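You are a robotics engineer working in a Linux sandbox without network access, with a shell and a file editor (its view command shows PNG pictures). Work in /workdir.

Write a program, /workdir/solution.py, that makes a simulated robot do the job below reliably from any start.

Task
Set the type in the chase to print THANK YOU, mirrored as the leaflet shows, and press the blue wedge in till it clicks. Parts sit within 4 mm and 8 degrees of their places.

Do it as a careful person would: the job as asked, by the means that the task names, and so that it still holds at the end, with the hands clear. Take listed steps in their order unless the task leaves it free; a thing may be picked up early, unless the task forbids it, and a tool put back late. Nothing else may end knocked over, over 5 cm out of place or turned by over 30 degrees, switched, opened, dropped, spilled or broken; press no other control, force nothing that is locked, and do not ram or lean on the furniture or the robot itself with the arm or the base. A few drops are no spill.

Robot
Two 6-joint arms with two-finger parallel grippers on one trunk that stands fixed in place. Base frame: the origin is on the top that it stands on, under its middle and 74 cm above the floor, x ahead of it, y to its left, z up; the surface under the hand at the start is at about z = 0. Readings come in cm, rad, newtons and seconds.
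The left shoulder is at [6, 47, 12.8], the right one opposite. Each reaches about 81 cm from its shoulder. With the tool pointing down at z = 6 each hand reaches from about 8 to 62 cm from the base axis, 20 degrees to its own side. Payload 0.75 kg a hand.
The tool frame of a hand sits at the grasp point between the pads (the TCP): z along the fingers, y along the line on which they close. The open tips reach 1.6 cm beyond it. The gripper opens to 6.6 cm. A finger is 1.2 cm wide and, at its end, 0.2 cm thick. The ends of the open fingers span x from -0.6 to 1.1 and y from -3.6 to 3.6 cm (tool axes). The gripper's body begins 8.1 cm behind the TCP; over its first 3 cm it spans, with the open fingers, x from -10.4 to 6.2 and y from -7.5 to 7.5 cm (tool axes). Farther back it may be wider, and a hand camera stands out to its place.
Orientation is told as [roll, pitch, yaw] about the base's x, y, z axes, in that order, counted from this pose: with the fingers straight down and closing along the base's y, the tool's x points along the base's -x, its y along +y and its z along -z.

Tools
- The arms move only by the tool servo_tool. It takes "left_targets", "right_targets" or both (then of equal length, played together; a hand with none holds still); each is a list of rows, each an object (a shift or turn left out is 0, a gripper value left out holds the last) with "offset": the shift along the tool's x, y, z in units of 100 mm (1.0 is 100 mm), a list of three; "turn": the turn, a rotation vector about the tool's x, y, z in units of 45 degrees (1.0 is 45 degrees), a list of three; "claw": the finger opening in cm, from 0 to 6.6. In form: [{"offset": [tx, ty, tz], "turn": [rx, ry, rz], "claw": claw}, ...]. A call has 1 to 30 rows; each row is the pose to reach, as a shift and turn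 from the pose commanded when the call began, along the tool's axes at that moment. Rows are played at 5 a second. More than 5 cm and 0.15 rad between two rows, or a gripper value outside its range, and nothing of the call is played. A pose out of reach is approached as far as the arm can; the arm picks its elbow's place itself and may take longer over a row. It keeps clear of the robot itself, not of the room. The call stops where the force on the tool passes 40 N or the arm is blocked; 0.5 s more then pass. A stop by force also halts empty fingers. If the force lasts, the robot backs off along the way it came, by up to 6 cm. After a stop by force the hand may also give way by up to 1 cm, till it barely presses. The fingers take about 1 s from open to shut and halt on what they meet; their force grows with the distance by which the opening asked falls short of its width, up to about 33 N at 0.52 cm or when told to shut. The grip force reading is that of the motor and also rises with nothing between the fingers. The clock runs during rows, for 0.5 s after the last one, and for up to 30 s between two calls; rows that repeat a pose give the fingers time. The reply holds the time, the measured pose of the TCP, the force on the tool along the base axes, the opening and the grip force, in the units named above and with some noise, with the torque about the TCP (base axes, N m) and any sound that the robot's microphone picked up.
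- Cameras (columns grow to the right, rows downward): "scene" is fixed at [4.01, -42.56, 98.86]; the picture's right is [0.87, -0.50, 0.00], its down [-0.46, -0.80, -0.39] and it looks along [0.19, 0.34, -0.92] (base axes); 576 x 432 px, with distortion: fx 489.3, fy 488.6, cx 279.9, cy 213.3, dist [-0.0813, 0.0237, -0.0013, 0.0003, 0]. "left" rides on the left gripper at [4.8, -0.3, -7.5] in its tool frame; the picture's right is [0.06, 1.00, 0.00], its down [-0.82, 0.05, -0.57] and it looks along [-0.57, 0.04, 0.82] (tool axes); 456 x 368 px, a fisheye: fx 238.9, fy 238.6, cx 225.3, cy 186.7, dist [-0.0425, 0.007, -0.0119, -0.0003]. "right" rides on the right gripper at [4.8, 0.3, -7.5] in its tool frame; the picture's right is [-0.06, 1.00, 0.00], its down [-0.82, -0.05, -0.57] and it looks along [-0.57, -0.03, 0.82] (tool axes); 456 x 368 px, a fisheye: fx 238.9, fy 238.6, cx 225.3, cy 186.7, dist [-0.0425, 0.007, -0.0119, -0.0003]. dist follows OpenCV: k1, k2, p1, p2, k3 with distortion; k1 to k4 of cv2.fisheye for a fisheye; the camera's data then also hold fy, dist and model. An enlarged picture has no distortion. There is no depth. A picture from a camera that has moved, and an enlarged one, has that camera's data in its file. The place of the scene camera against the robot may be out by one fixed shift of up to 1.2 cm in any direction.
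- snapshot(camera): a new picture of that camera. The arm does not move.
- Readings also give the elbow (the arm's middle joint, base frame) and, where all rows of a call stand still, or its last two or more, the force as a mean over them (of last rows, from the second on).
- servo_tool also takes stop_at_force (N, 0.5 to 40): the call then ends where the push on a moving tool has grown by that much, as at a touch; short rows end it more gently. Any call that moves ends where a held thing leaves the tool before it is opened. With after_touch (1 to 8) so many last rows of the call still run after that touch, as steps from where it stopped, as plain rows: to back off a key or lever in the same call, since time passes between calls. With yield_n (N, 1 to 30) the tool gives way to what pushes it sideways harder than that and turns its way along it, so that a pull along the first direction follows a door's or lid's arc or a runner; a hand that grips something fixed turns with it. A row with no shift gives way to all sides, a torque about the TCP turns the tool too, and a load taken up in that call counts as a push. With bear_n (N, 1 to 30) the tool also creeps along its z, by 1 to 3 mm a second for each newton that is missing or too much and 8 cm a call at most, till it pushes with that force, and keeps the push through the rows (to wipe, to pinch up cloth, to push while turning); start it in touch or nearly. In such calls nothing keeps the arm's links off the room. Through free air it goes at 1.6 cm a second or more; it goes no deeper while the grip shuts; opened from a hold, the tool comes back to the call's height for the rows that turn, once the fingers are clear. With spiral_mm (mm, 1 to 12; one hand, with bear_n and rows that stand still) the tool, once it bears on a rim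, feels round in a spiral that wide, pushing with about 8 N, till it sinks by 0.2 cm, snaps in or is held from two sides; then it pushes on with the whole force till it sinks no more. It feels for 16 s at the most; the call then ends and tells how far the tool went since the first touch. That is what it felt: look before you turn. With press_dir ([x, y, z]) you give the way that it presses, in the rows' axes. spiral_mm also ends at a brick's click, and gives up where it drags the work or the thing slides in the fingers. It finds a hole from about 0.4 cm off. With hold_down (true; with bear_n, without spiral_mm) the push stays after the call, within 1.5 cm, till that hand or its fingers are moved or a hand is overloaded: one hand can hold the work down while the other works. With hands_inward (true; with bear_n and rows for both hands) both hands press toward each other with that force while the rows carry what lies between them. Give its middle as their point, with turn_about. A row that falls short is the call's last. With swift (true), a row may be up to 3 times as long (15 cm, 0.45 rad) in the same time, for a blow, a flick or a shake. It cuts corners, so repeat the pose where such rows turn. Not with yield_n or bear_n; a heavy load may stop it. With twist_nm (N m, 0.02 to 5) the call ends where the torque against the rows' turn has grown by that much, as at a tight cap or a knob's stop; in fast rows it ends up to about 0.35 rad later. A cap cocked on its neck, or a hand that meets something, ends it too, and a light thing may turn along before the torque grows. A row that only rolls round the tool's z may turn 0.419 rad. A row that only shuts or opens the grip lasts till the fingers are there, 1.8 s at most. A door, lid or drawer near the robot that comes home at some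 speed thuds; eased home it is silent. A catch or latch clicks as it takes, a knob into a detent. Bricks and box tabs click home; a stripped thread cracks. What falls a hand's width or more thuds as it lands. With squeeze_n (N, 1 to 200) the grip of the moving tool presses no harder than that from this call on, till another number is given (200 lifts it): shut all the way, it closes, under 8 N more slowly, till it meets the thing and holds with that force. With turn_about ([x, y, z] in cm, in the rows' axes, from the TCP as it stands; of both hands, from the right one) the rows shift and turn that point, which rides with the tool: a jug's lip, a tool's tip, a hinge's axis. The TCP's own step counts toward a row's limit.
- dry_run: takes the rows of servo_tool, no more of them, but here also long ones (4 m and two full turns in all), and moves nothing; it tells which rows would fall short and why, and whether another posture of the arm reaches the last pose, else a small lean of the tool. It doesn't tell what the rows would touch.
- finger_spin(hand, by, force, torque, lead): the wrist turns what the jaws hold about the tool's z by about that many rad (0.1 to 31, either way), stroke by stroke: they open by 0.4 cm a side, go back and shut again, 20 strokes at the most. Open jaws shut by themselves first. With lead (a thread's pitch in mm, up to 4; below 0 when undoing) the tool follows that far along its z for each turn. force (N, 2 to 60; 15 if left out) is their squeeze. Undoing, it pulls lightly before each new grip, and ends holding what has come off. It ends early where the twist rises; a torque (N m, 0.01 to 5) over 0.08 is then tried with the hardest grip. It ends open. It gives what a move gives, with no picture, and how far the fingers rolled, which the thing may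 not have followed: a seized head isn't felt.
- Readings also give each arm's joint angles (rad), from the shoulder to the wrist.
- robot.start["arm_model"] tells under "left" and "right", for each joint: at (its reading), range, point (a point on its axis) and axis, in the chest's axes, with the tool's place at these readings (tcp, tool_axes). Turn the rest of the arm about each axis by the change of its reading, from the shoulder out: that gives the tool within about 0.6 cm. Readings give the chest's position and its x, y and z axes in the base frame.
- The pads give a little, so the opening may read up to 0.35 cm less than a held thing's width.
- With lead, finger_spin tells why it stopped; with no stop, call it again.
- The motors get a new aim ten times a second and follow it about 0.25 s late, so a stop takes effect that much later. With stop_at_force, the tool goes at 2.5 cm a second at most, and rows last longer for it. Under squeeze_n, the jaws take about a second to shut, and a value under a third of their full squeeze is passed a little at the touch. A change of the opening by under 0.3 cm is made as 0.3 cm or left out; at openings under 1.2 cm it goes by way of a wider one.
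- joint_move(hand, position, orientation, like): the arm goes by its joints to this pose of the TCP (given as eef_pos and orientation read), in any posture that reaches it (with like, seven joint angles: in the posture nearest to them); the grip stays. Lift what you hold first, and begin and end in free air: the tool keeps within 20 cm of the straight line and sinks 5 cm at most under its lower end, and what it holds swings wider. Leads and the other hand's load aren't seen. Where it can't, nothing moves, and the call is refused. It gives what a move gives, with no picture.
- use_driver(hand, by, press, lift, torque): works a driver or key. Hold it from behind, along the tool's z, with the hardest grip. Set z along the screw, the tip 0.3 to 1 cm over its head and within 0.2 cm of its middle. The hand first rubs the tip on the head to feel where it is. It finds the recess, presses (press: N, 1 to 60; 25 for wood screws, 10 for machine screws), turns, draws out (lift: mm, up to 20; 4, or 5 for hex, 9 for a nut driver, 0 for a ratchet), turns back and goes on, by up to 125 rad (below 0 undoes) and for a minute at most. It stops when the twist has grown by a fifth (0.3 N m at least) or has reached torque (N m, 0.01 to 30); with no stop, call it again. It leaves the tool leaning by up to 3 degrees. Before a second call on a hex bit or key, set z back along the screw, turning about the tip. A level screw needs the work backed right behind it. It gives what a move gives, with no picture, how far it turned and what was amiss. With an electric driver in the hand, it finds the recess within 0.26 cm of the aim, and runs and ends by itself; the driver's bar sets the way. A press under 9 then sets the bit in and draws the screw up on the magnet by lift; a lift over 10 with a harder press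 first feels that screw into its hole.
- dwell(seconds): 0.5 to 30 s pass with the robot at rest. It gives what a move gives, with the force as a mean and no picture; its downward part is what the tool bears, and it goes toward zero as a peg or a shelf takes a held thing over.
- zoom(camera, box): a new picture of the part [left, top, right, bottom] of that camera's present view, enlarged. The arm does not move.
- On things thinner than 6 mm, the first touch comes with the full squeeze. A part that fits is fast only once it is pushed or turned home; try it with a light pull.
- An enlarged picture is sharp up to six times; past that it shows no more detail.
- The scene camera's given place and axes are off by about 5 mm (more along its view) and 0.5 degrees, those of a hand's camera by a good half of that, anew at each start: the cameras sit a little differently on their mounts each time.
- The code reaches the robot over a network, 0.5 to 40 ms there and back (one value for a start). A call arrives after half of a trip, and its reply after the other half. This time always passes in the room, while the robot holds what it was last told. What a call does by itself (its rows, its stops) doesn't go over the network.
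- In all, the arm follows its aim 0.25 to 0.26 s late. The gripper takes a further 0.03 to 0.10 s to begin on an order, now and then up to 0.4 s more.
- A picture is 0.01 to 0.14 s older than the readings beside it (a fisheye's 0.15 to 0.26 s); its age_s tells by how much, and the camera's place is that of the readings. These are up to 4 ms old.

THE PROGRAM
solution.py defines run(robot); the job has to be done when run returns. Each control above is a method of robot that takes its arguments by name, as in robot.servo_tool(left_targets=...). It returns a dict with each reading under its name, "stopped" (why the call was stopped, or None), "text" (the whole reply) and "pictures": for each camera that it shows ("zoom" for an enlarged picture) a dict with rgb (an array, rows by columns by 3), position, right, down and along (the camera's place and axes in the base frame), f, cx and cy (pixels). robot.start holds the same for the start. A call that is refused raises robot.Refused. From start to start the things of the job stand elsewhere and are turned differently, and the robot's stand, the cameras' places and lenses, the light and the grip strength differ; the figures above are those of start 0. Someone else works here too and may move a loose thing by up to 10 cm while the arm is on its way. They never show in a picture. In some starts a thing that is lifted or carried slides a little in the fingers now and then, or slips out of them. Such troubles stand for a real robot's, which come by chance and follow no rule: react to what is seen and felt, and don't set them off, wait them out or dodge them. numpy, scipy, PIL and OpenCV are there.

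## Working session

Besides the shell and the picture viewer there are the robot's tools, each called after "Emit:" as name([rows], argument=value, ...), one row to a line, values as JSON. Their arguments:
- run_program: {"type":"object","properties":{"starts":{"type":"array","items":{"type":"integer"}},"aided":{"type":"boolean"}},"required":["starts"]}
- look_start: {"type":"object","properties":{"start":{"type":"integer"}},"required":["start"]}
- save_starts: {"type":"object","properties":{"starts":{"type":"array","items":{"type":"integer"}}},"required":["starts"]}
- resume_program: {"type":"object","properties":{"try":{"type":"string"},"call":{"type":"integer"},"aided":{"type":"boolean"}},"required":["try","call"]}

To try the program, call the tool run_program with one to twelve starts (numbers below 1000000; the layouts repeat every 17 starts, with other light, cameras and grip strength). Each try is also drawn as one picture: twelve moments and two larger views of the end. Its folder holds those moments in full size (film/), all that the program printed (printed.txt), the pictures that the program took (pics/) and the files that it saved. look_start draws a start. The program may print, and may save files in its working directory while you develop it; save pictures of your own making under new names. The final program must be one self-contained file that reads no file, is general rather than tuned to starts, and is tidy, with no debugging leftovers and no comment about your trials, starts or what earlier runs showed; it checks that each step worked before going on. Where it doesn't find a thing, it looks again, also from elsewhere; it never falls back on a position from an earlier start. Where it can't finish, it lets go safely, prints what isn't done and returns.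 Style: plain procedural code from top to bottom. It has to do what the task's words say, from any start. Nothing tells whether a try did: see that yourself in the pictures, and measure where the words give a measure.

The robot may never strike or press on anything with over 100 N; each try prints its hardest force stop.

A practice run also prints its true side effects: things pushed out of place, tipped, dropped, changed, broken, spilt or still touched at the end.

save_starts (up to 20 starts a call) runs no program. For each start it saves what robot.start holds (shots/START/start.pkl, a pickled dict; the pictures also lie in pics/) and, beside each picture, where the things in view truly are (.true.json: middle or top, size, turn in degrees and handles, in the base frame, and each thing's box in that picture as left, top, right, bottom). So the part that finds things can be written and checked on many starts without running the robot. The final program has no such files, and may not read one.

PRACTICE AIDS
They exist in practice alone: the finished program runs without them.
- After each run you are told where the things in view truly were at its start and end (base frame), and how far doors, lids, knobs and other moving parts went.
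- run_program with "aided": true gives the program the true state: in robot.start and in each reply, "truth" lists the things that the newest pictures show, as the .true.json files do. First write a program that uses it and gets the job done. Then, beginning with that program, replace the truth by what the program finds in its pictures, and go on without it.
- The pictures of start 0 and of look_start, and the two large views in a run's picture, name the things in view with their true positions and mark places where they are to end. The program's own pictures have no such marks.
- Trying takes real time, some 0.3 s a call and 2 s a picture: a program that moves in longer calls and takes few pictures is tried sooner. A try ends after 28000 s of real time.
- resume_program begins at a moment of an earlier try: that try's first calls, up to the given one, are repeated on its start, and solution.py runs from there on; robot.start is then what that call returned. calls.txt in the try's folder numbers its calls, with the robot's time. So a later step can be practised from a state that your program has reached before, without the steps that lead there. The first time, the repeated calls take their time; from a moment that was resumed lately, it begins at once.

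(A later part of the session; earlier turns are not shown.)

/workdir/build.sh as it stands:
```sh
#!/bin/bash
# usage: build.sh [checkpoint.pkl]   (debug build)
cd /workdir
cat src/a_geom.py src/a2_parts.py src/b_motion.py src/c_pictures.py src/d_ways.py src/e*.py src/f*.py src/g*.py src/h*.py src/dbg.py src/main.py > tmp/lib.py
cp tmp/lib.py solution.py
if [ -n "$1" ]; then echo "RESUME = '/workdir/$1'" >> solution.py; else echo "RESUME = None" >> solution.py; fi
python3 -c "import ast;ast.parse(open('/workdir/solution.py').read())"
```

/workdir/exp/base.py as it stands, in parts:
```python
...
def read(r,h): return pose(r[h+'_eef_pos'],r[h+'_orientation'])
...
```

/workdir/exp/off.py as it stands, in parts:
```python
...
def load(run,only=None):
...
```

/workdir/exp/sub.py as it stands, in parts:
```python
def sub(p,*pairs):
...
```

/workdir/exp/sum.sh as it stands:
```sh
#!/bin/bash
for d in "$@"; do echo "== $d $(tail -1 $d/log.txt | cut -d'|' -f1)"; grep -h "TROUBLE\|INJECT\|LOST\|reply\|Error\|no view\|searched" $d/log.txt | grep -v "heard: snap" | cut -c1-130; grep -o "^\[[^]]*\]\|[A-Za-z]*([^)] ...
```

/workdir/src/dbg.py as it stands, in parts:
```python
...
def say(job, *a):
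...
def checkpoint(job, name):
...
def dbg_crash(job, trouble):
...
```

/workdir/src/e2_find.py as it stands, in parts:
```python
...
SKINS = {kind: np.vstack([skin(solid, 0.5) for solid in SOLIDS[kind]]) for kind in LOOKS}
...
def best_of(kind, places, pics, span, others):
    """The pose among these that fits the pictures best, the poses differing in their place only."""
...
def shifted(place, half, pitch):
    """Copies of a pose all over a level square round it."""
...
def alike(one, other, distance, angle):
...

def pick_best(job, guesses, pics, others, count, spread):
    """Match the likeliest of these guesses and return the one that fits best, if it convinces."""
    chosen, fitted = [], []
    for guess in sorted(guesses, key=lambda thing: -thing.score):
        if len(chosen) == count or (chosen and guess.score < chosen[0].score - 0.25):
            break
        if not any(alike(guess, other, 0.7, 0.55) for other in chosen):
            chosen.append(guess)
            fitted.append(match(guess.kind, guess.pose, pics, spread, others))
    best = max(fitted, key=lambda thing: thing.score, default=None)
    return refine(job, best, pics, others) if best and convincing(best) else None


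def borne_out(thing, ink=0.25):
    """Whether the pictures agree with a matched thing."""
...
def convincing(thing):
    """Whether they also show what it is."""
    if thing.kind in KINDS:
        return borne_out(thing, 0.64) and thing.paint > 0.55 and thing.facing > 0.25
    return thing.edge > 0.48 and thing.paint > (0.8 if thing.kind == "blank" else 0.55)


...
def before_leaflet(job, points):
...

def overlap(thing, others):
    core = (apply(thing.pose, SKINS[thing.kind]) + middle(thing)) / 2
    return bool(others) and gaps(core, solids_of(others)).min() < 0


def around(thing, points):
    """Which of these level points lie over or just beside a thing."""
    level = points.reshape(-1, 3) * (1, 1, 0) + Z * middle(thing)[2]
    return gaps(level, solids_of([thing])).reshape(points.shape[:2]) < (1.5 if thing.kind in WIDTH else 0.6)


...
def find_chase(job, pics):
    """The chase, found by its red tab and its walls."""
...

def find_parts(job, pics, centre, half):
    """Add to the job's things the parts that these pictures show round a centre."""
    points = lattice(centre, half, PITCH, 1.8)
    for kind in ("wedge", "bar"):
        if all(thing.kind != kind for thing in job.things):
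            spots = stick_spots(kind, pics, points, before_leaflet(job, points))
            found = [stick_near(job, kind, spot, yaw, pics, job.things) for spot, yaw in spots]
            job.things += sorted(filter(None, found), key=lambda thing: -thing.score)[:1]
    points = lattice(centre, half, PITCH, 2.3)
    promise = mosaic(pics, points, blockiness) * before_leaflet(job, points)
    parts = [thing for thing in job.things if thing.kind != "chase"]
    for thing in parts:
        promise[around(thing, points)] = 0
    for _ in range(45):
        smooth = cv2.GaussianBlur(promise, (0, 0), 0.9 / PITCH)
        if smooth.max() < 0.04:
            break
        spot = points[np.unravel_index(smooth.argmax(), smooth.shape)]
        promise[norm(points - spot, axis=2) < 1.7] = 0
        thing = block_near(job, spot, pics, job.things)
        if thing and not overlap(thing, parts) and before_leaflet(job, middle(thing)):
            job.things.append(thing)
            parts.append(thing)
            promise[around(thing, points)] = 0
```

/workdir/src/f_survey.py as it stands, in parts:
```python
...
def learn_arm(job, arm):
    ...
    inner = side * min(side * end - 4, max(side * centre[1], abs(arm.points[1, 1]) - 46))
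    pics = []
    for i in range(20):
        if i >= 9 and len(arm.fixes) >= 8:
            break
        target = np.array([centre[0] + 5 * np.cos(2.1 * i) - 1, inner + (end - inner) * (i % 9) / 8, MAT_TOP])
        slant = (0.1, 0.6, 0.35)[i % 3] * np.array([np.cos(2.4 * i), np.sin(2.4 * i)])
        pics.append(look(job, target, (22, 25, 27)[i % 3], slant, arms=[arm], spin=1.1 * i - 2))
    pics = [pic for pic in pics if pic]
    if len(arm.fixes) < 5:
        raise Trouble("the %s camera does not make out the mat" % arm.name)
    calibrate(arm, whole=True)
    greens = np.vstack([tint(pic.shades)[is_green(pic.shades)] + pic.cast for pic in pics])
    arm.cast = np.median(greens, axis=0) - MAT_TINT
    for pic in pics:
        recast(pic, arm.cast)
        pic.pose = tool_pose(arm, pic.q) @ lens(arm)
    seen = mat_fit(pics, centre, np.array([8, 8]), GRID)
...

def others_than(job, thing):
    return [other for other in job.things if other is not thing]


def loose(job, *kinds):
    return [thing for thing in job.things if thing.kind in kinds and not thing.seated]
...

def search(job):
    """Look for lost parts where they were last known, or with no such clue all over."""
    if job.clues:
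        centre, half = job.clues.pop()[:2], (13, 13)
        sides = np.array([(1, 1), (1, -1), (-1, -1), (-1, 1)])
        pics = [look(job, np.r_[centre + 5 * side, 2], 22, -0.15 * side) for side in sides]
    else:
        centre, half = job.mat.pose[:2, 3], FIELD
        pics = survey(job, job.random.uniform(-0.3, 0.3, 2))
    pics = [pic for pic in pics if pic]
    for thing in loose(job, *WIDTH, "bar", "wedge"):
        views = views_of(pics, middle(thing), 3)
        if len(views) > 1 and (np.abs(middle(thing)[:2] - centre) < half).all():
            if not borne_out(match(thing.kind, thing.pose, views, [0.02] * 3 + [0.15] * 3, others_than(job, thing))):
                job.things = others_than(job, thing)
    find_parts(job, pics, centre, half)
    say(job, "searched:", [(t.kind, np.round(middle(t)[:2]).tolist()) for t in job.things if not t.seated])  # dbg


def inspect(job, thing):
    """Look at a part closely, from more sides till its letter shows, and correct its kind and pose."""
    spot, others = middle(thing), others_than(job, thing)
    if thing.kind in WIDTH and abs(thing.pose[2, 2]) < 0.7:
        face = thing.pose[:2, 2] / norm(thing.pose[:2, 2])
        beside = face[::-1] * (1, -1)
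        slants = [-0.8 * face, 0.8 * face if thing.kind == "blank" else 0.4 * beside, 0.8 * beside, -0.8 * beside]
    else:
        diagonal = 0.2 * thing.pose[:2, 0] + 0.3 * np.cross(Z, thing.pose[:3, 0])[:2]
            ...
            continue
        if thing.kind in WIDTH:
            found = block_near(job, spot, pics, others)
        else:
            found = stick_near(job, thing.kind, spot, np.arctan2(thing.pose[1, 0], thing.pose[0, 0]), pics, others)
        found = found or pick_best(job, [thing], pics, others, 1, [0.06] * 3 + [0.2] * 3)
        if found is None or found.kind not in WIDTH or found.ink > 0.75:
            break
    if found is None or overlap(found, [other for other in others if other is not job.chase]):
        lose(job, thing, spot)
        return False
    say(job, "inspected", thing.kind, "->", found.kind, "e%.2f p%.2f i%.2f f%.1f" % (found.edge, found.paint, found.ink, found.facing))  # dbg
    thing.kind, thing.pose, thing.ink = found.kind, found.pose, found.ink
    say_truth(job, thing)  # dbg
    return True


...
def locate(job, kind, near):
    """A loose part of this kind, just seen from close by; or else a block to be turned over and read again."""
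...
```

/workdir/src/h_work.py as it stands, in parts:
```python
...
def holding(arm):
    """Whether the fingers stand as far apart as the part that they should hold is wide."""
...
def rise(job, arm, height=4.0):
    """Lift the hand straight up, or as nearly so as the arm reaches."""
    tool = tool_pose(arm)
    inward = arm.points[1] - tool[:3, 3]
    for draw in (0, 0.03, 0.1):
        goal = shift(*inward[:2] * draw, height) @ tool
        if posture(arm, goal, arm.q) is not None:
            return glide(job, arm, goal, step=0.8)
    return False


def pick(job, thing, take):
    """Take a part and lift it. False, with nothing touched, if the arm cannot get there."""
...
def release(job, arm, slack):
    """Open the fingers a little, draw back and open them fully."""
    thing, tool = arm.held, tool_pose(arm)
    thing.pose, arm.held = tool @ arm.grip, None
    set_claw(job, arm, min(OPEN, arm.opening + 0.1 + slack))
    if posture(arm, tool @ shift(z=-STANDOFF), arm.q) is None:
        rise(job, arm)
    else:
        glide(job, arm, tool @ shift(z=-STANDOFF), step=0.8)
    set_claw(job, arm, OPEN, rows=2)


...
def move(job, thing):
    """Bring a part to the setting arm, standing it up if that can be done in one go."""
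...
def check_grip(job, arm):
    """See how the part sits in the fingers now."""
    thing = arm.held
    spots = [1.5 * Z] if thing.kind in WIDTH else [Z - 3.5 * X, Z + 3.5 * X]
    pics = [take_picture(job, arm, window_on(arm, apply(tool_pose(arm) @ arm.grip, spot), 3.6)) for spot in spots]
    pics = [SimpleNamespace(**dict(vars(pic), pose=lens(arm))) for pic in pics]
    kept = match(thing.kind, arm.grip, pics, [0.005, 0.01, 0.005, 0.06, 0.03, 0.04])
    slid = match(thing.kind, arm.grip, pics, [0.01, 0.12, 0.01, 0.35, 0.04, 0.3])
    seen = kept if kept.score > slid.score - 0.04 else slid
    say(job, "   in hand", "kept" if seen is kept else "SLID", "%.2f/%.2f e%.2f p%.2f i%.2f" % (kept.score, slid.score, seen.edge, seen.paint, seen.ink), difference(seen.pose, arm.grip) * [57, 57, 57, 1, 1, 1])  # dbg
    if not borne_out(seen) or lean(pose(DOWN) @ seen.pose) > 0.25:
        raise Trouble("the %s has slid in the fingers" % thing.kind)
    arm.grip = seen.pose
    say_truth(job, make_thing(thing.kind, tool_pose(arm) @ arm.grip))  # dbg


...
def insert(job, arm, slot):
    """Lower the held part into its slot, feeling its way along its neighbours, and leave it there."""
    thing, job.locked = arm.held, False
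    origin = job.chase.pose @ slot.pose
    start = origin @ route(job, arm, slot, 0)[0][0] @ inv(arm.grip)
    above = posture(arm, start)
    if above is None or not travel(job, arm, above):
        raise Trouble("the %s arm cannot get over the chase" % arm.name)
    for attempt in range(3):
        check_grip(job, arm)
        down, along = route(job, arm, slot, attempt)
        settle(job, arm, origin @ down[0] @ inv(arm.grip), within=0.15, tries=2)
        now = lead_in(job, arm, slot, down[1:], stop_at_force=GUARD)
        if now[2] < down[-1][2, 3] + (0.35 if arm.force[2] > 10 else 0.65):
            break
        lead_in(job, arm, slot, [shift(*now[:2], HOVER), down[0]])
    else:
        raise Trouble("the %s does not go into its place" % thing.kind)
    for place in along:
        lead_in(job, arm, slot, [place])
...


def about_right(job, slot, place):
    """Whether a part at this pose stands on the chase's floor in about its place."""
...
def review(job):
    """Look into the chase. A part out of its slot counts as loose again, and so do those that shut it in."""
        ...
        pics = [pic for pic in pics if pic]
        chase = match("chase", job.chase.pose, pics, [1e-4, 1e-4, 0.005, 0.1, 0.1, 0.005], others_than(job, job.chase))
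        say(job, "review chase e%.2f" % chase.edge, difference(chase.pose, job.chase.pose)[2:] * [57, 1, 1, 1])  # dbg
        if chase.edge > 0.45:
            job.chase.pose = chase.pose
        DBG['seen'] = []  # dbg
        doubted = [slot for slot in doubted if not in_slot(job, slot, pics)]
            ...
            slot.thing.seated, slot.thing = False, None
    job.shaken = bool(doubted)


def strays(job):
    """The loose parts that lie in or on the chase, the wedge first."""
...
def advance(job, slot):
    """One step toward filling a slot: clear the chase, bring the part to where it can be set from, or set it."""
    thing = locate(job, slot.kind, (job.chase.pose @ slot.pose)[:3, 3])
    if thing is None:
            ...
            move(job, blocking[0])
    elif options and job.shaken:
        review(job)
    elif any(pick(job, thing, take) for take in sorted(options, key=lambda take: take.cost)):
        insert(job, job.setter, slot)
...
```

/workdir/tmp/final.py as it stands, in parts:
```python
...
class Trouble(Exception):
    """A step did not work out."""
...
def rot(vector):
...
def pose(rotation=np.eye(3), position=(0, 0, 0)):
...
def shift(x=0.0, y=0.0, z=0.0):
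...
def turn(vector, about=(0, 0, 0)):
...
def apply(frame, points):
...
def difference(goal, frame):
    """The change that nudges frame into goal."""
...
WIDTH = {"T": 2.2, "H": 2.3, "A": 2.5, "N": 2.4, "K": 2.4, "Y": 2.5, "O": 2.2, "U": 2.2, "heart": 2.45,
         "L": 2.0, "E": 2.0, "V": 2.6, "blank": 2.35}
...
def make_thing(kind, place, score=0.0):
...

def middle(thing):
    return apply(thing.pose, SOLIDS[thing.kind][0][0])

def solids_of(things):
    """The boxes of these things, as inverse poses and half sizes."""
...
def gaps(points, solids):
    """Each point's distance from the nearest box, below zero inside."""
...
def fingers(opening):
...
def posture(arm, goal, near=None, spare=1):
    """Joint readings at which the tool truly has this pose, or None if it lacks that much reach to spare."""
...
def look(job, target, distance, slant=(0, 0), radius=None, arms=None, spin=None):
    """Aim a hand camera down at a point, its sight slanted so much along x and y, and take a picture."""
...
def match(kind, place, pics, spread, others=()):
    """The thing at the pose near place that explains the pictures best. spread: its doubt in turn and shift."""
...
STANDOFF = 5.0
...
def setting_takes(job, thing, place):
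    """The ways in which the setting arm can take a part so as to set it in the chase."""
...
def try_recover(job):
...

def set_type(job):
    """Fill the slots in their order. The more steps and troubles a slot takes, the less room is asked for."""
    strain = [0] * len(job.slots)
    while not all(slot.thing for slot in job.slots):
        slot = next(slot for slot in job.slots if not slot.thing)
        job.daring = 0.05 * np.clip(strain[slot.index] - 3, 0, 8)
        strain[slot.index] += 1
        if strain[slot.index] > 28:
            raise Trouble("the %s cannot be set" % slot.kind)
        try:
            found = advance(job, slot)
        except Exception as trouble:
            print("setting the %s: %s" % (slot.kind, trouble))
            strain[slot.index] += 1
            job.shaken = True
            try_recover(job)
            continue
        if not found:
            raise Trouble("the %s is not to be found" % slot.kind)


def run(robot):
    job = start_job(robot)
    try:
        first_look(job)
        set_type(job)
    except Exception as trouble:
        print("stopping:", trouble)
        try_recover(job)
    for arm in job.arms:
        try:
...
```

```bash
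cd /workdir && export OMP_NUM_THREADS=1 OPENBLAS_NUM_THREADS=1 && cat runs/02[2456]_*/log.txt | grep -o "inspected [A-Za-z]* -> [A-Za-z]* e[0-9.]*" | awk '{print $5}' | sort | uniq -c | head -8 | tr '\n' ' '; cat runs/02[2456]_*/log.txt | grep -o "review chase e[0-9.]*" | awk '{print $3}' | sort | uniq -c | head -8 | tr '\n' ' '
python3 - <<'E'
exec(open('exp/sub.py').read())
sub('e2_find.py',
('''def pick_best(job, guesses, pics, others, count, spread):
    """Match the likeliest of these guesses and return the one that fits best, if it convinces."""
''','''def overlap(thing, others):
    """Whether a thing's core lies inside one of the other parts."""
    parts = [other for other in others if other.kind != "chase"]
    core = (apply(thing.pose, SKINS[thing.kind]) + middle(thing)) / 2
    return bool(parts) and gaps(core, solids_of(parts)).min() < 0


def pick_best(job, guesses, pics, others, count, spread):
    """Match the likeliest of these guesses and return the one that fits best, if it convinces."""
'''),
('''        if not any(alike(guess, other, 0.7, 0.55) for other in chosen):''','''        if not overlap(guess, others) and not any(alike(guess, other, 0.7, 0.55) for other in chosen):'''),
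('''if best and convincing(best) else None''','''if best and convincing(best) and not overlap(best, others) else None'''),
('''        return borne_out(thing, 0.64) and thing.paint > 0.55 and thing.facing > 0.25
''','''        return thing.edge > 0.47 and thing.paint > 0.55 and thing.facing > 0.25 and thing.ink > 0.64
'''),
('''def overlap(thing, others):
    core = (apply(thing.pose, SKINS[thing.kind]) + middle(thing)) / 2
    return bool(others) and gaps(core, solids_of(others)).min() < 0


def around(thing, points):
    """Which of these level points lie over or just beside a thing."""''','''def around(thing, points, margin):
    """Which of these level points lie over a thing or, if it is a block, within a margin of it."""'''),
('(1.5 if thing.kind in WIDTH else 0.6)','(margin if thing.kind in WIDTH else 0.6)'),
('def find_parts(job, pics, centre, half):','def find_parts(job, pics, centre, half, margin=1.5):'),
('''    parts = [thing for thing in job.things if thing.kind != "chase"]
    for thing in parts:
        promise[around(thing, points)] = 0
''','''    for thing in others_than(job, job.chase):
        promise[around(thing, points, margin)] = 0
'''),
('''        if thing and not overlap(thing, parts) and before_leaflet(job, middle(thing)):
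            job.things.append(thing)
            parts.append(thing)
            promise[around(thing, points)] = 0
''','''        if thing and before_leaflet(job, middle(thing)):
            job.things.append(thing)
            promise[around(thing, points, margin)] = 0
'''))
sub('f_survey.py',
('''def others_than(job, thing):
    return [other for other in job.things if other is not thing]


''',''),
('''        sides = np.array([(1, 1), (1, -1), (-1, -1), (-1, 1)])
        pics = [look(job, np.r_[centre + 5 * side, 2], 22, -0.15 * side) for side in sides]
''','''        sides = [rot(Z * yaw)[:2, 0] for yaw in job.random.uniform(0, 2) + np.arange(4) * np.pi / 2]
        pics = [look(job, np.r_[centre + 7 * side, 2], 22, -0.2 * side) for side in sides]
'''),
('''    find_parts(job, pics, centre, half)
''','''    find_parts(job, pics, centre, half, margin=0.7)
'''),
('''    if found is None or overlap(found, [other for other in others if other is not job.chase]):''','''    if found is None:'''),
('''def inspect(job, thing):''','''def track_chase(job, pics):
    """Correct the chase's pose, and that of the set parts with it. If it has gone, find it again."""
    others = others_than(job, job.chase)
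    guess = best_of("chase", shifted(job.chase.pose, 1.25, 0.2), pics, 0.12, others)
    chase = match("chase", guess.pose, pics, [1e-4, 1e-4, 0.015, 0.1, 0.1, 0.005], others)
    if chase.edge < 0.52:
        chase = find_chase(job, look_round(job, job.chase.pose[:2, 3]))
    if chase is None:
        raise Trouble("the chase is not to be seen")
    say(job, "review chase e%.2f" % chase.edge, difference(chase.pose, job.chase.pose)[2:] * [57, 1, 1, 1])  # dbg
    for slot in job.slots:
        if slot.thing:
            slot.thing.pose = chase.pose @ inv(job.chase.pose) @ slot.thing.pose
    job.chase.pose = chase.pose


def inspect(job, thing):'''),
('''def search(job):''','''def look_round(job, centre):
    """Pictures from above of all that lies round a point."""
    sides = [rot(Z * yaw)[:2, 0] for yaw in job.random.uniform(0, 2) + np.arange(4) * np.pi / 2]
    return list(filter(None, [look(job, np.r_[centre + 7 * side, 2], 22, -0.2 * side) for side in sides]))


def search(job):'''),
('''        sides = [rot(Z * yaw)[:2, 0] for yaw in job.random.uniform(0, 2) + np.arange(4) * np.pi / 2]
        pics = [look(job, np.r_[centre + 7 * side, 2], 22, -0.2 * side) for side in sides]
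''','''        pics = look_round(job, centre)
'''),
('''    pics = [pic for pic in pics if pic]
    for thing in loose''','''    for thing in loose'''))
sub('a2_parts.py',('''def middle(thing):''','''def others_than(job, thing):
    return [other for other in job.things if other is not thing]


def middle(thing):'''))
sub('h_work.py',
('''        chase = match("chase", job.chase.pose, pics, [1e-4, 1e-4, 0.005, 0.1, 0.1, 0.005], others_than(job, job.chase))
        say(job, "review chase e%.2f" % chase.edge, difference(chase.pose, job.chase.pose)[2:] * [57, 1, 1, 1])  # dbg
        if chase.edge > 0.45:
            job.chase.pose = chase.pose
''','''        track_chase(job, pics)
'''),
('''        if posture(arm, goal, arm.q) is not None:
            return glide''','''        if posture(arm, goal, arm.q, spare=0.2) is not None:
            return glide'''),
('''    if posture(arm, tool @ shift(z=-STANDOFF), arm.q) is None:''','''    if posture(arm, tool @ shift(z=-STANDOFF), arm.q, spare=0.2) is None:'''),
('''    thing = arm.held
    spots =''','''    thing = arm.held
    if not holding(arm):
        raise Trouble("the %s has left the fingers" % thing.kind)
    spots ='''),
('''    thing = locate(job, slot.kind, (job''','''    if job.shaken:
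        review(job)
        return True
    thing = locate(job, slot.kind, (job'''),
('''    elif options and job.shaken:
        review(job)
''',''),
('''    job.shaken = bool(doubted)
''','''    job.shaken = False
'''))
E
./build.sh; python3 final.py tmp/final.py; sed -n '/^def advance/,$p' src/h_work.py; grep -n "shaken" src/*.py
```

```text
      1 e0.42       1 e0.50       1 e0.53       2 e0.54       1 e0.55       3 e0.56       1 e0.57       1 e0.58       1 e0.65       1 e0.66       2 e0.67      16 e0.68      21 e0.69      39 e0.70      37 e0.71      40 e0.72 1937 lines
def advance(job, slot):
    """One step toward filling a slot: clear the chase, bring the part to where it can be set from, or set it."""
    if job.shaken:
        review(job)
        return True
    thing = locate(job, slot.kind, (job.chase.pose @ slot.pose)[:3, 3])
    if thing is None:
        return False
    blocking = [other for other in strays(job) if other is not thing]
    options = list(setting_takes(job, thing, thing.pose)) if thing.kind == slot.kind else []
    there = thing.kind == slot.kind and about_right(job, slot, thing.pose) and (job.locked or thing.kind != "wedge")
    if there and not job.daring:
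        thing.seated, slot.thing = True, thing
        review(job)
    elif blocking:
        if inspect(job, blocking[0]):
            move(job, blocking[0])
    elif any(pick(job, thing, take) for take in sorted(options, key=lambda take: take.cost)):
        insert(job, job.setter, slot)
        review(job)
    else:
        move(job, thing)
    return True
src/dbg.py:50:    state.setdefault('shaken', False); state.setdefault('locked', False)
src/h_work.py:294:    job.shaken = False
src/h_work.py:306:    if job.shaken:
src/main.py:9:        locked=False, daring=0.0, shaken=False, random=np.random.default_rng(0))
src/main.py:43:            job.shaken = True
```

```bash
cd /workdir && export OMP_NUM_THREADS=1 OPENBLAS_NUM_THREADS=1 && python3 - <<'E'
import re
exec(open('exp/sub.py').read())
s=open('src/h_work.py').read()
s=s[:s.index('def advance')]+'''def advance(job, slot):
    """One step toward filling a slot: clear the chase, bring the part to where it can be set from, or set it.

    False if the part is not to be found.
    """
    thing = locate(job, slot.kind, (job.chase.pose @ slot.pose)[:3, 3])
    if thing is None:
        return False
    job.touched = bool(strays(job))
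    blocking = [other for other in strays(job) if other is not thing]
    options = list(setting_takes(job, thing, thing.pose)) if thing.kind == slot.kind else []
    there = thing.kind == slot.kind and about_right(job, slot, thing.pose) and (job.locked or thing.kind != "wedge")
    if there and not job.daring:
        thing.seated, slot.thing = True, thing
    elif blocking:
        if inspect(job, blocking[0]):
            move(job, blocking[0])
    elif any(pick(job, thing, take) for take in sorted(options, key=lambda take: take.cost)):
        insert(job, job.setter, slot)
    else:
        move(job, thing)
    return True
'''
s=s.replace('job.shaken = False','job.touched = False').replace('thing, job.locked = arm.held, False','thing, job.locked, job.touched = arm.held, False, True')
open('src/h_work.py','w').write(s)
s=open('src/main.py').read()
s=s[:s.index('def set_type')]+'''def set_type(job):
    """Fill the slots in their order, looking into the chase whenever it may have been touched.

    The more steps and troubles a slot takes, the less room is asked for round the fingers.
    """
    strain = [0] * len(job.slots)
    while job.touched or not all(slot.thing for slot in job.slots):
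        slot = next((slot for slot in job.slots if not slot.thing), job.slots[-1])
        job.touched or checkpoint(job, "%d_%d" % (slot.index, strain[slot.index]))  # dbg
        job.daring = 0.05 * np.clip(strain[slot.index] - 3, 0, 8)
        if strain[slot.index] >= 28:
            raise Trouble("the %s cannot be set" % slot.kind)
        try:
            if job.touched:
                review(job)
                continue
            strain[slot.index] += 1
            if not advance(job, slot):
                print("the %s is not to be found" % slot.kind)
                return
        except Exception as trouble:
            print("setting the %s: %s" % (slot.kind, trouble))
            dbg_crash(job, trouble)  # dbg
            say(job, "TROUBLE", trouble)  # dbg
            strain[slot.index] += 1
            job.touched = True
            try_recover(job)


'''+s[s.index('def run'):]
s=s.replace('shaken','touched')
open('src/main.py','w').write(s)
sub('dbg.py',("state.setdefault('shaken', False)","state.setdefault('touched', state.pop('shaken', False))"))
E
./build.sh; python3 final.py tmp/final.py
cat > exp/r2.py <<'E'
exec(open('/workdir/exp/off.py').read())
import re
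say=lambda *a:None
look_round=lambda *a:print('LOOKROUND')
for run in sys.argv[1:]:
    rv=[(int(re.search(r'\|p(\d+)',l).group(1)),l) for l in open('runs/%s/log.txt'%run) if 'review chase' in l]
    out=[]
    for n,l in rv:
        L,job,pics=load(run,[n-1,n])
        pics=[p for p in pics if p]
        job.things=[make_thing(k,q) for k,q,s in pics[1].info['things']]
        job.chase=[t for t in job.things if t.kind=='chase'][0]; job.slots=[]
        p0=job.chase.pose.copy(); old=np.array(re.findall(r'-?\d+\.\d*',l[l.rfind('['):]),float)
        job.chase.pose=shift(*np.random.uniform(-.9,.9,2))@p0@turn(Z*np.random.uniform(-.03,.03))
        track_chase(job,pics)
        e=difference(job.chase.pose,p0)[2:5]*[57,1,1]-old[:3]
        out.append('%.1f/%.2f'%(e[0],norm(e[1:])))
    print(run,' '.join(out))
E
python3 exp/r2.py 024_start105 024_start106 024_start107 026_start45; python3 exp/w3.py | head -12
```

```text
1941 lines
024_start105 0.0/0.01 -0.1/0.01 0.0/0.00 0.0/0.00 -0.0/0.01 -0.1/0.01 0.0/0.01 0.0/0.00 0.0/0.00 0.0/0.00 -0.0/0.01 -0.0/0.00 -0.1/0.00
024_start106 0.0/0.01 -0.1/0.00 0.0/0.00 0.0/0.00 -0.0/0.00 0.1/0.00 0.0/0.00 -0.0/0.00 0.0/0.01 0.0/0.00 0.0/0.00 0.0/0.00
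024_start107 -0.0/0.00 0.1/0.01 -0.0/0.00 -0.0/0.00 -0.0/0.00 -0.0/0.00 0.1/0.02 -0.0/0.00 0.0/0.00 0.1/0.01 -0.0/0.01 0.0/0.00
026_start45 -0.0/0.01 0.1/0.00 0.0/0.00 -0.0/0.00 -0.0/0.00 0.0/0.00 0.0/0.00 0.0/0.00 0.0/0.00 -0.0/0.01 -0.0/0.00 0.0/0.01 0.0/0.00 -0.0/0.00 -0.0/0.00 -0.0/0.01
0.7 12
   [19.8 -6.5] 0.089 ('blank', [19.6, -6.7, 2.0], 'NEW e0.79 p0.94')
   [ 34.5 -41.7] 0.069 None
   [16.1  8.8] 0.062 None
   [17.  -7.2] 0.055 ('T', [19.3, -6.4, 2.8], 'NEW e0.60 p0.92')
0.3 17
   [19.1 -6.6] 0.118 ('blank', [19.6, -6.7, 2.0], 'NEW e0.79 p0.94')
   [ 35.1 -41.6] 0.088 None
   [16.1  9.3] 0.080 None
   [21.3 -6. ] 0.047 ('blank', [19.5, -6.7, 2.0], 'NEW e0.54 p0.95')
0.7 14
   [ 34.2 -41.6] 0.082 None
```

```bash
cd /workdir && ./build.sh && echo "INJECT = 0.15" >> solution.py; cat > exp/sum2.sh <<'E'
#!/bin/bash
exp/sum.sh "$@" | grep -v "searched\|put down there" | cut -c1-120 | python3 -c "
import sys,re
last=None;n=0
for l in sys.stdin:
    k=re.sub(r'[-\d.\s]+','',l)
    if k==last: n+=1; continue
    if n: print('   x%d more'%n)
    n=0;last=k;print(l,end='')
"
E
chmod +x exp/sum2.sh
```

```text
(no output)
```

Emit:
run_program(starts=[49,50,54,55,56,58], aided=true)

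```text
start 49: the program ran to its end; ended at 1784 s after 1011 calls; force stops 0; side effects: none; picture: runs/027_start49/film.png
truly, at the start (base frame, cm): letter t type block middle [17.6, 1.4, 1.7], turned -71.0 degrees; letter h type block middle [42.2, -31.8, 2.0], turned 81.0 degrees; letter a type block middle [36.3, -39.1, 2.0], turned 128.0 degrees; letter n type block middle [16.8, 12.0, 1.5], turned 25.0 degrees; letter k type block middle [30.2, -33.5, 2.0], turned -31.0 degrees; heart type block middle [37.6, -34.0, 2.0], turned -169.0 degrees; letter y type block middle [19.9, -9.6, 2.0], turned -176.0 degrees; letter o type block middle [38.6, 15.7, 2.0], turned -136.0 degrees; letter u type block middle [32.9, 8.0, 2.0], turned -34.0 degrees; heart type block middle [18.9, -4.4, 2.0], turned -57.0 degrees; walnut spacing bar middle [44.0, -22.2, 1.6], turned -99.0 degrees; blue locking wedge middle [38.1, -14.2, 1.6], turned -88.0 degrees; letter l type block middle [29.2, -21.5, 2.0], turned -176.0 degrees; steel chase middle [29.3, -8.0, 1.6], turned -90.0 degrees; type project board middle [32.5, -8.0, 0.4], turned -90.0 degrees; letter v type block middle [23.0, 5.5, 2.0], turned -86.0 degrees
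truly, at the end (base frame, cm): letter t type block middle [33.3, -12.9, 2.3], turned -90.0 degrees; letter h type block middle [33.3, -10.7, 2.3], turned 90.0 degrees; letter a type block middle [33.3, -8.2, 2.3], turned -90.0 degrees; letter n type block middle [33.3, -5.7, 2.3], turned 90.0 degrees; letter k type block middle [33.3, -3.3, 2.3], turned -90.0 degrees; heart type block middle [28.6, -12.7, 2.3], turned -90.0 degrees; letter y type block middle [28.7, -10.3, 2.3], turned -90.0 degrees; letter o type block middle [28.7, -7.9, 2.3], turned 90.0 degrees; letter u type block middle [28.7, -5.7, 2.3], turned -90.0 degrees; heart type block middle [28.7, -3.4, 2.3], turned -90.0 degrees; walnut spacing bar middle [31.0, -8.0, 1.9], turned 90.0 degrees; blue locking wedge middle [26.2, -8.0, 2.7], turned 90.0 degrees; letter e type block middle [23.0, -33.9, 2.0], turned 1.0 degrees; letter l type block middle [29.2, -21.5, 2.0], turned -176.0 degrees
setting the N: the part cannot be put down there
setting the N: the N has left the fingers
setting the N: the part cannot be put down there
setting the bar: the fingers met something on their way to the part
setting the heart: the heart has left the fingers
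setting the Y: the fingers met something on their way to the part
THANK YOU is set and the wedge has clicked in
real 1297 cpu 201 mem 271

start 50: the program ran to its end; ended at 1465 s after 822 calls; force stops 0; side effects: none; picture: runs/027_start50/film.png
truly, at the start (base frame, cm): letter t type block middle [28.1, 7.8, 2.0], turned 120.0 degrees; letter h type block middle [19.8, -7.3, 2.0], turned -162.0 degrees; letter a type block middle [18.9, -26.2, 2.0], turned 170.0 degrees; letter n type block middle [16.1, -14.3, 1.2], turned -111.0 degrees; letter k type block middle [17.5, -32.4, 1.7], turned 113.0 degrees; heart type block middle [37.9, -38.3, 2.0], turned 118.0 degrees; letter y type block middle [19.5, 18.1, 2.0], turned 35.0 degrees; letter o type block middle [34.1, 23.4, 2.0], turned 75.0 degrees; letter u type block middle [35.6, 9.6, 2.0], turned 95.0 degrees; heart type block middle [41.7, 15.5, 2.0], turned -107.0 degrees; walnut spacing bar middle [42.8, -28.5, 1.6], turned -96.0 degrees; blue locking wedge middle [42.0, -15.1, 1.6], turned 93.0 degrees; steel chase middle [29.3, -8.0, 1.6], turned -90.0 degrees; type project board middle [32.5, -8.0, 0.4], turned -90.0 degrees; letter l type block middle [29.2, -21.5, 2.0], turned -176.0 degrees; letter v type block middle [23.0, 5.5, 2.0], turned -86.0 degrees
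truly, at the end (base frame, cm): letter t type block middle [33.2, -13.2, 2.3], turned -90.0 degrees; letter h type block middle [33.2, -10.9, 2.3], turned -90.0 degrees; letter a type block middle [33.2, -8.5, 2.3], turned -90.0 degrees; letter n type block middle [33.2, -6.0, 2.3], turned -90.0 degrees; letter k type block middle [33.2, -3.6, 2.3], turned -90.0 degrees; heart type block middle [28.6, -13.0, 2.3], turned -90.0 degrees; letter y type block middle [28.6, -10.5, 2.3], turned -90.0 degrees; letter o type block middle [28.6, -8.2, 2.3], turned -90.0 degrees; letter u type block middle [28.6, -5.9, 2.3], turned -90.0 degrees; heart type block middle [28.6, -3.6, 2.3], turned -90.0 degrees; walnut spacing bar middle [30.9, -8.3, 1.9], turned -90.0 degrees; blue locking wedge middle [26.2, -8.3, 2.7], turned -90.0 degrees; letter e type block middle [23.0, -33.9, 2.0], turned 1.0 degrees; letter l type block middle [29.2, -21.5, 2.0], turned -176.0 degrees
setting the bar: the bar has left the fingers
setting the U: the U has left the fingers
THANK YOU is set and the wedge has clicked in
real 1058 cpu 132 mem 271

start 54: the program ran to its end; ended at 1724 s after 963 calls; force stops 0; side effects: none; picture: runs/027_start54/film.png
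truly, at the start (base frame, cm): letter t type block middle [35.5, 10.2, 2.0], turned 104.0 degrees; letter h type block middle [15.6, -36.9, 1.1], turned -100.0 degrees; letter a type block middle [16.8, -23.1, 1.6], turned -35.0 degrees; letter n type block middle [27.0, 23.3, 2.0], turned 154.0 degrees; letter k type block middle [42.6, -32.9, 2.0], turned -102.0 degrees; heart type block middle [17.9, -17.8, 1.8], turned 53.0 degrees; letter y type block middle [17.2, 17.4, 1.6], turned -50.0 degrees; letter o type block middle [17.1, 23.5, 1.2], turned 166.0 degrees; letter u type block middle [38.2, 18.8, 2.0], turned -20.0 degrees; heart type block middle [18.6, -12.6, 2.0], turned -25.0 degrees; walnut spacing bar middle [36.5, -28.0, 1.6], turned -88.0 degrees; blue locking wedge middle [40.6, -10.0, 1.6], turned -105.0 degrees; steel chase middle [29.3, -8.0, 1.6], turned -90.0 degrees; type project board middle [32.5, -8.0, 0.4], turned -90.0 degrees; letter l type block middle [29.2, -21.5, 2.0], turned -176.0 degrees; letter v type block middle [23.0, 5.5, 2.0], turned -86.0 degrees
truly, at the end (base frame, cm): letter t type block middle [33.2, -12.9, 2.3], turned -90.0 degrees; letter h type block middle [33.2, -10.7, 2.3], turned 90.0 degrees; letter a type block middle [33.2, -8.3, 2.3], turned -90.0 degrees; letter n type block middle [33.2, -5.8, 2.3], turned 90.0 degrees; letter k type block middle [33.2, -3.4, 2.3], turned -90.0 degrees; heart type block middle [28.6, -12.8, 2.3], turned -90.0 degrees; letter y type block middle [28.6, -10.3, 2.3], turned -90.0 degrees; letter o type block middle [28.6, -7.9, 2.3], turned -90.0 degrees; letter u type block middle [28.6, -5.7, 2.3], turned -90.0 degrees; heart type block middle [28.6, -3.4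, 2.3], turned -90.0 degrees; walnut spacing bar middle [30.9, -8.0, 1.9], turned 90.0 degrees; blue locking wedge middle [26.2, -8.0, 2.7], turned 90.0 degrees; letter e type block middle [23.0, -33.9, 2.0], turned 1.0 degrees; letter l type block middle [29.2, -21.3, 2.0], turned -178.0 degrees
setting the T: the T has left the fingers
setting the H: the H has left the fingers
setting the K: the K has left the fingers
setting the heart: the heart has left the fingers
THANK YOU is set and the wedge has clicked in
real 1214 cpu 179 mem 273

start 55: the program ran to its end; ended at 1917 s after 1035 calls; force stops 0; side effects: none; picture: runs/027_start55/film.png
truly, at the start (base frame, cm): letter t type block middle [13.3, 26.6, 2.0], turned 21.0 degrees; letter h type block middle [6.7, -31.8, 1.2], turned -20.0 degrees; letter a type block middle [33.9, -23.5, 2.0], turned 11.0 degrees; letter n type block middle [21.8, 19.6, 2.0], turned 27.0 degrees; letter k type block middle [25.4, -27.9, 2.0], turned -73.0 degrees; heart type block middle [5.9, -18.9, 1.2], turned 70.0 degrees; letter y type block middle [7.9, 26.7, 1.8], turned 59.0 degrees; letter o type block middle [16.2, 33.3, 2.0], turned 99.0 degrees; letter u type block middle [7.1, -10.7, 1.6], turned -80.0 degrees; heart type block middle [25.2, 28.9, 2.0], turned 165.0 degrees; walnut spacing bar middle [28.3, -3.1, 1.6], turned -93.0 degrees; blue locking wedge middle [37.0, -2.4, 1.1], turned -91.0 degrees; letter e type block middle [13.0, -23.9, 2.0], turned 1.0 degrees; letter v type block middle [13.0, 15.5, 2.0], turned -86.0 degrees
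truly, at the end (base frame, cm): letter t type block middle [23.2, -3.1, 2.3], turned -90.0 degrees; letter h type block middle [23.2, -0.9, 2.3], turned -90.0 degrees; letter a type block middle [23.2, 1.5, 2.3], turned -90.0 degrees; letter n type block middle [23.2, 4.0, 2.3], turned -90.0 degrees; letter k type block middle [23.2, 6.4, 2.3], turned -90.0 degrees; heart type block middle [18.6, -3.0, 2.3], turned -90.0 degrees; letter y type block middle [18.6, -0.5, 2.3], turned -90.0 degrees; letter o type block middle [18.6, 1.8, 2.3], turned -90.0 degrees; letter u type block middle [18.6, 4.0, 2.3], turned -90.0 degrees; heart type block middle [18.6, 6.3, 2.3], turned -90.0 degrees; walnut spacing bar middle [20.9, 1.7, 1.9], turned 90.0 degrees; blue locking wedge middle [16.2, 1.7, 2.7], turned 90.0 degrees; letter e type block middle [13.0, -23.9, 2.0], turned 1.0 degrees
setting the H: the H has left the fingers
setting the A: the part cannot be put down there
setting the K: the part cannot be put down there
setting the U: the part cannot be put down there
setting the wedge: the fingers met something on their way to the part
THANK YOU is set and the wedge has clicked in
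real 1403 cpu 223 mem 268

start 56: the program ran to its end; ended at 1460 s after 815 calls; force stops 0; side effects: none; picture: runs/027_start56/film.png
truly, at the start (base frame, cm): letter t type block middle [25.1, 13.4, 2.0], turned 133.0 degrees; letter h type block middle [37.5, -52.8, 1.1], turned -51.0 degrees; letter a type block middle [42.0, -47.0, 2.0], turned 135.0 degrees; letter n type block middle [16.1, 7.7, 1.2], turned 88.0 degrees; letter k type block middle [23.0, -31.5, 2.0], turned -88.0 degrees; heart type block middle [21.9, -37.0, 2.0], turned -43.0 degrees; letter y type block middle [33.8, 13.4, 2.0], turned -19.0 degrees; letter o type block middle [25.1, 6.5, 2.0], turned -34.0 degrees; letter u type block middle [20.0, -20.7, 2.0], turned 170.0 degrees; heart type block middle [24.5, 0.2, 2.0], turned -107.0 degrees; walnut spacing bar middle [36.5, -38.0, 1.6], turned -88.0 degrees; blue locking wedge middle [43.9, -36.2, 1.6], turned 87.0 degrees; letter v type block middle [23.0, -4.5, 2.0], turned -86.0 degrees; steel chase middle [29.3, -18.0, 1.6], turned -90.0 degrees; type project board middle [32.5, -18.0, 0.4], turned -90.0 degrees; type setting leaflet middle [60.7, -14.8, 13.3], turned -89.0 degrees
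truly, at the end (base frame, cm): letter t type block middle [33.3, -22.8, 2.3], turned -90.0 degrees; letter h type block middle [33.3, -20.6, 2.3], turned -90.0 degrees; letter a type block middle [33.3, -18.1, 2.3], turned -90.0 degrees; letter n type block middle [33.3, -15.6, 2.3], turned 90.0 degrees; letter k type block middle [33.3, -13.2, 2.3], turned -90.0 degrees; heart type block middle [28.7, -22.7, 2.3], turned -90.0 degrees; letter y type block middle [28.7, -20.2, 2.3], turned -90.0 degrees; letter o type block middle [28.7, -17.9, 2.3], turned 90.0 degrees; letter u type block middle [28.7, -15.7, 2.3], turned -90.0 degrees; heart type block middle [28.7, -13.4, 2.3], turned -90.0 degrees; walnut spacing bar middle [31.0, -17.9, 1.9], turned 90.0 degrees; blue locking wedge middle [26.3, -17.9, 2.7], turned -90.0 degrees; letter e type block middle [23.0, -43.9, 2.0], turned 1.0 degrees; letter l type block middle [29.2, -31.5, 2.0], turned -176.0 degrees; steel chase middle [29.4, -17.9, 1.6], turned -90.0 degrees; type project board middle [32.5, -18.0, 0.4], turned -90.0 degrees
setting the T: the part cannot be put down there
setting the heart: the heart has left the fingers
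setting the heart: the part cannot be put down there
THANK YOU is set and the wedge has clicked in
real 1100 cpu 178 mem 273

start 58: the program ran to its end; ended at 1407 s after 791 calls; force stops 0; side effects: none; picture: runs/027_start58/film.png
truly, at the start (base frame, cm): letter t type block middle [17.1, 14.4, 1.5], turned 78.0 degrees; letter h type block middle [18.6, -26.9, 2.0], turned -165.0 degrees; letter a type block middle [33.7, -49.2, 2.0], turned -134.0 degrees; letter n type block middle [15.3, -8.8, 1.2], turned -158.0 degrees; letter k type block middle [28.5, -46.4, 2.0], turned -101.0 degrees; heart type block middle [42.9, -42.2, 2.0], turned 67.0 degrees; letter y type block middle [38.3, 12.2, 2.0], turned 28.0 degrees; letter o type block middle [31.7, 13.3, 2.0], turned 103.0 degrees; letter u type block middle [30.4, 3.9, 2.0], turned 127.0 degrees; heart type block middle [24.9, 11.9, 2.0], turned 65.0 degrees; walnut spacing bar middle [36.5, -38.0, 1.6], turned -88.0 degrees; blue locking wedge middle [41.3, -25.8, 1.6], turned -96.0 degrees; steel chase middle [29.3, -18.0, 1.6], turned -90.0 degrees; type project board middle [32.5, -18.0, 0.4], turned -90.0 degrees; letter v type block middle [23.0, -4.5, 2.0], turned -86.0 degrees; letter l type block middle [29.2, -31.5, 2.0], turned -176.0 degrees
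truly, at the end (base frame, cm): letter t type block middle [33.2, -23.0, 2.3], turned -90.0 degrees; letter h type block middle [33.2, -20.7, 2.3], turned 90.0 degrees; letter a type block middle [33.2, -18.3, 2.3], turned -90.0 degrees; letter n type block middle [33.2, -15.9, 2.3], turned -90.0 degrees; letter k type block middle [33.2, -13.5, 2.3], turned -90.0 degrees; heart type block middle [28.6, -22.8, 2.3], turned -90.0 degrees; letter y type block middle [28.6, -20.3, 2.3], turned -90.0 degrees; letter o type block middle [28.6, -18.0, 2.3], turned -90.0 degrees; letter u type block middle [28.6, -15.8, 2.3], turned -90.0 degrees; heart type block middle [28.6, -13.5, 2.3], turned -90.0 degrees; walnut spacing bar middle [30.9, -18.2, 1.9], turned 90.0 degrees; blue locking wedge middle [26.2, -18.0, 2.7], turned -90.0 degrees; letter e type block middle [23.0, -43.9, 2.0], turned 1.0 degrees; letter l type block middle [29.2, -31.5, 2.0], turned -176.0 degrees; steel chase middle [29.3, -18.1, 1.6], turned -90.0 degrees; type project board middle [32.5, -18.0, 0.4], turned -90.0 degrees
setting the heart: the heart has left the fingers
setting the wedge: the part cannot be put down there
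THANK YOU is set and the wedge has clicked in
real 1067 cpu 162 mem 272
```

```bash
cd /workdir && ls && ls runs | tail -20 && cat exp/sum2.sh && tail -5 solution.py
```

```text
build.sh
exp
final.py
pics
runs
shots
solution.py
src
start0
tmp
024_start104
024_start105
024_start106
024_start107
024_start108
024_start109
024_start110
025_start104
026_start45
026_start46
026_start47
026_start48
026_start49
026_start50
027_start49
027_start50
027_start54
027_start55
027_start56
027_start58
#!/bin/bash
exp/sum.sh "$@" | grep -v "searched\|put down there" | cut -c1-120 | python3 -c "
import sys,re
last=None;n=0
for l in sys.stdin:
    k=re.sub(r'[-\d.\s]+','',l)
    if k==last: n+=1; continue
    if n: print('   x%d more'%n)
    n=0;last=k;print(l,end='')
"
    missing = [slot.kind for slot in job.slots if not slot.thing]
    print("not set: " + ", ".join(missing) if missing else "THANK YOU is set and the wedge has clicked in")
    dbg_dump(job)  # dbg
RESUME = None
INJECT = 0.15
```

```bash
cd /workdir && exp/sum2.sh runs/027_* 2>&1 | cut -c1-220 | head -150
```

```text
== runs/027_start49 [1772
[451|c137|p59] INJECTED DROP N [-5.88 -4.48  7.07]
[456|c140|p59] LOST N [ 21.69 -21.97   7.08]
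[516|c158|p68] INJECTED DROP N [0.58 0.81 7.08]
[523|c161|p68] TROUBLE the N has left the fingers
[523|c161|p68] LOST N [32.82 -5.61  7.52]
[684|c207|p86] INJECTED DROP blank [  5.6  -17.66   7.07]
[694|c211|p86] LOST blank [ 36.14 -26.96   6.84]
[1032|c317|p121] TROUBLE the fingers met something on their way to the part
[1240|c388|p149] INJECTED DROP heart [-9.44  2.3   6.77]
[1245|c391|p149] TROUBLE the heart has left the fingers
[1245|c391|p149] LOST heart [ 27.08 -12.61   7.76]
[1329|c421|p160] TROUBLE the fingers met something on their way to the part
[1115|c345|p132]
bar(-0.77 -1.05 2 e48 p92 i0 +20 r1.2) UNSEATED
--
[1124|c347|p134]
bar(-0.13 -1.10 2 e44 p90 i0 +22 r1.3) UNSEATED
== runs/027_start50 [1453
[622|c198|p74] INJECTED DROP bar [ 0.43 -0.23  6.42]
[627|c201|p74] TROUBLE the bar has left the fingers
[627|c201|p74] LOST bar [30.21 -6.91  7.51]
[1046|c350|p117] INJECTED DROP U [-1.01  5.54  6.76]
[1051|c353|p117] TROUBLE the U has left the fingers
[1051|c353|p117] LOST U [28.69 -4.92  7.6 ]
== runs/027_start54 [1716
[308|c81|p41] INJECTED DROP T [-3.72  4.99  6.45]
[314|c84|p41] TROUBLE the T has left the fingers
[314|c84|p41] LOST T [ 33.03 -13.3    7.48]
[486|c145|p62] INJECTED DROP H [  4.61 -18.29   7.62]
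[491|c148|p62] TROUBLE the H has left the fingers
[491|c148|p62] LOST H [ 33.25 -10.79   7.59]
[923|c283|p110] INJECTED DROP K [ 8.77 -4.03  6.77]
[928|c286|p110] TROUBLE the K has left the fingers
[928|c286|p110] LOST K [33.19 -3.8   7.52]
[1136|c356|p135] INJECTED DROP heart [-9.46 -4.72  6.61]
[1142|c359|p135] TROUBLE the heart has left the fingers
[1142|c359|p135] LOST heart [ 27.4  -12.98   7.62]
== runs/027_start55 [1909
[360|c106|p47] INJECTED DROP H [ 2.51 -2.33  6.47]
[364|c109|p47] TROUBLE the H has left the fingers
[364|c109|p47] LOST H [22.12  0.12  7.59]
[447|c135|p60] INJECTED DROP A [ 16.01 -18.65   6.97]
[453|c138|p60] LOST A [32.36  3.38  7.32]
[841|c258|p102] INJECTED DROP K [ 12.6  -10.38   8.08]
[846|c261|p102] LOST K [31.73  0.21  7.1 ]
[1250|c399|p145] INJECTED DROP U [-4.28 -8.32  7.4 ]
[1257|c402|p145] LOST U [27.83 16.96  6.8 ]
[1771|c551|p203] TROUBLE the fingers met something on their way to the part
== runs/027_start56 [1453
[263|c67|p38] INJECTED DROP T [ 1.51 21.32  6.69]
[270|c70|p38] LOST T [34.08  0.21  7.13]
[801|c252|p95] LOST Y [34.03 13.6   1.89]
[1105|c357|p129] INJECTED DROP heart [-3.61 13.88  6.75]
[1110|c360|p129] TROUBLE the heart has left the fingers
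[1110|c360|p129] LOST heart [ 28.42 -12.66   7.55]
[1164|c377|p138] INJECTED DROP heart [-1.92 13.93  5.92]
[1174|c381|p138] LOST heart [31.64 -2.92  7.03]
== runs/027_start58 [1400
[1040|c349|p117] INJECTED DROP heart [-8.36 22.06  6.48]
[1048|c352|p117] TROUBLE the heart has left the fingers
[1048|c352|p117] LOST heart [ 27.81 -13.48   7.79]
[1263|c414|p147] INJECTED DROP wedge [  3.68 -20.91   6.21]
[1267|c417|p147] LOST wedge [ 32.76 -39.8    7.14]
```

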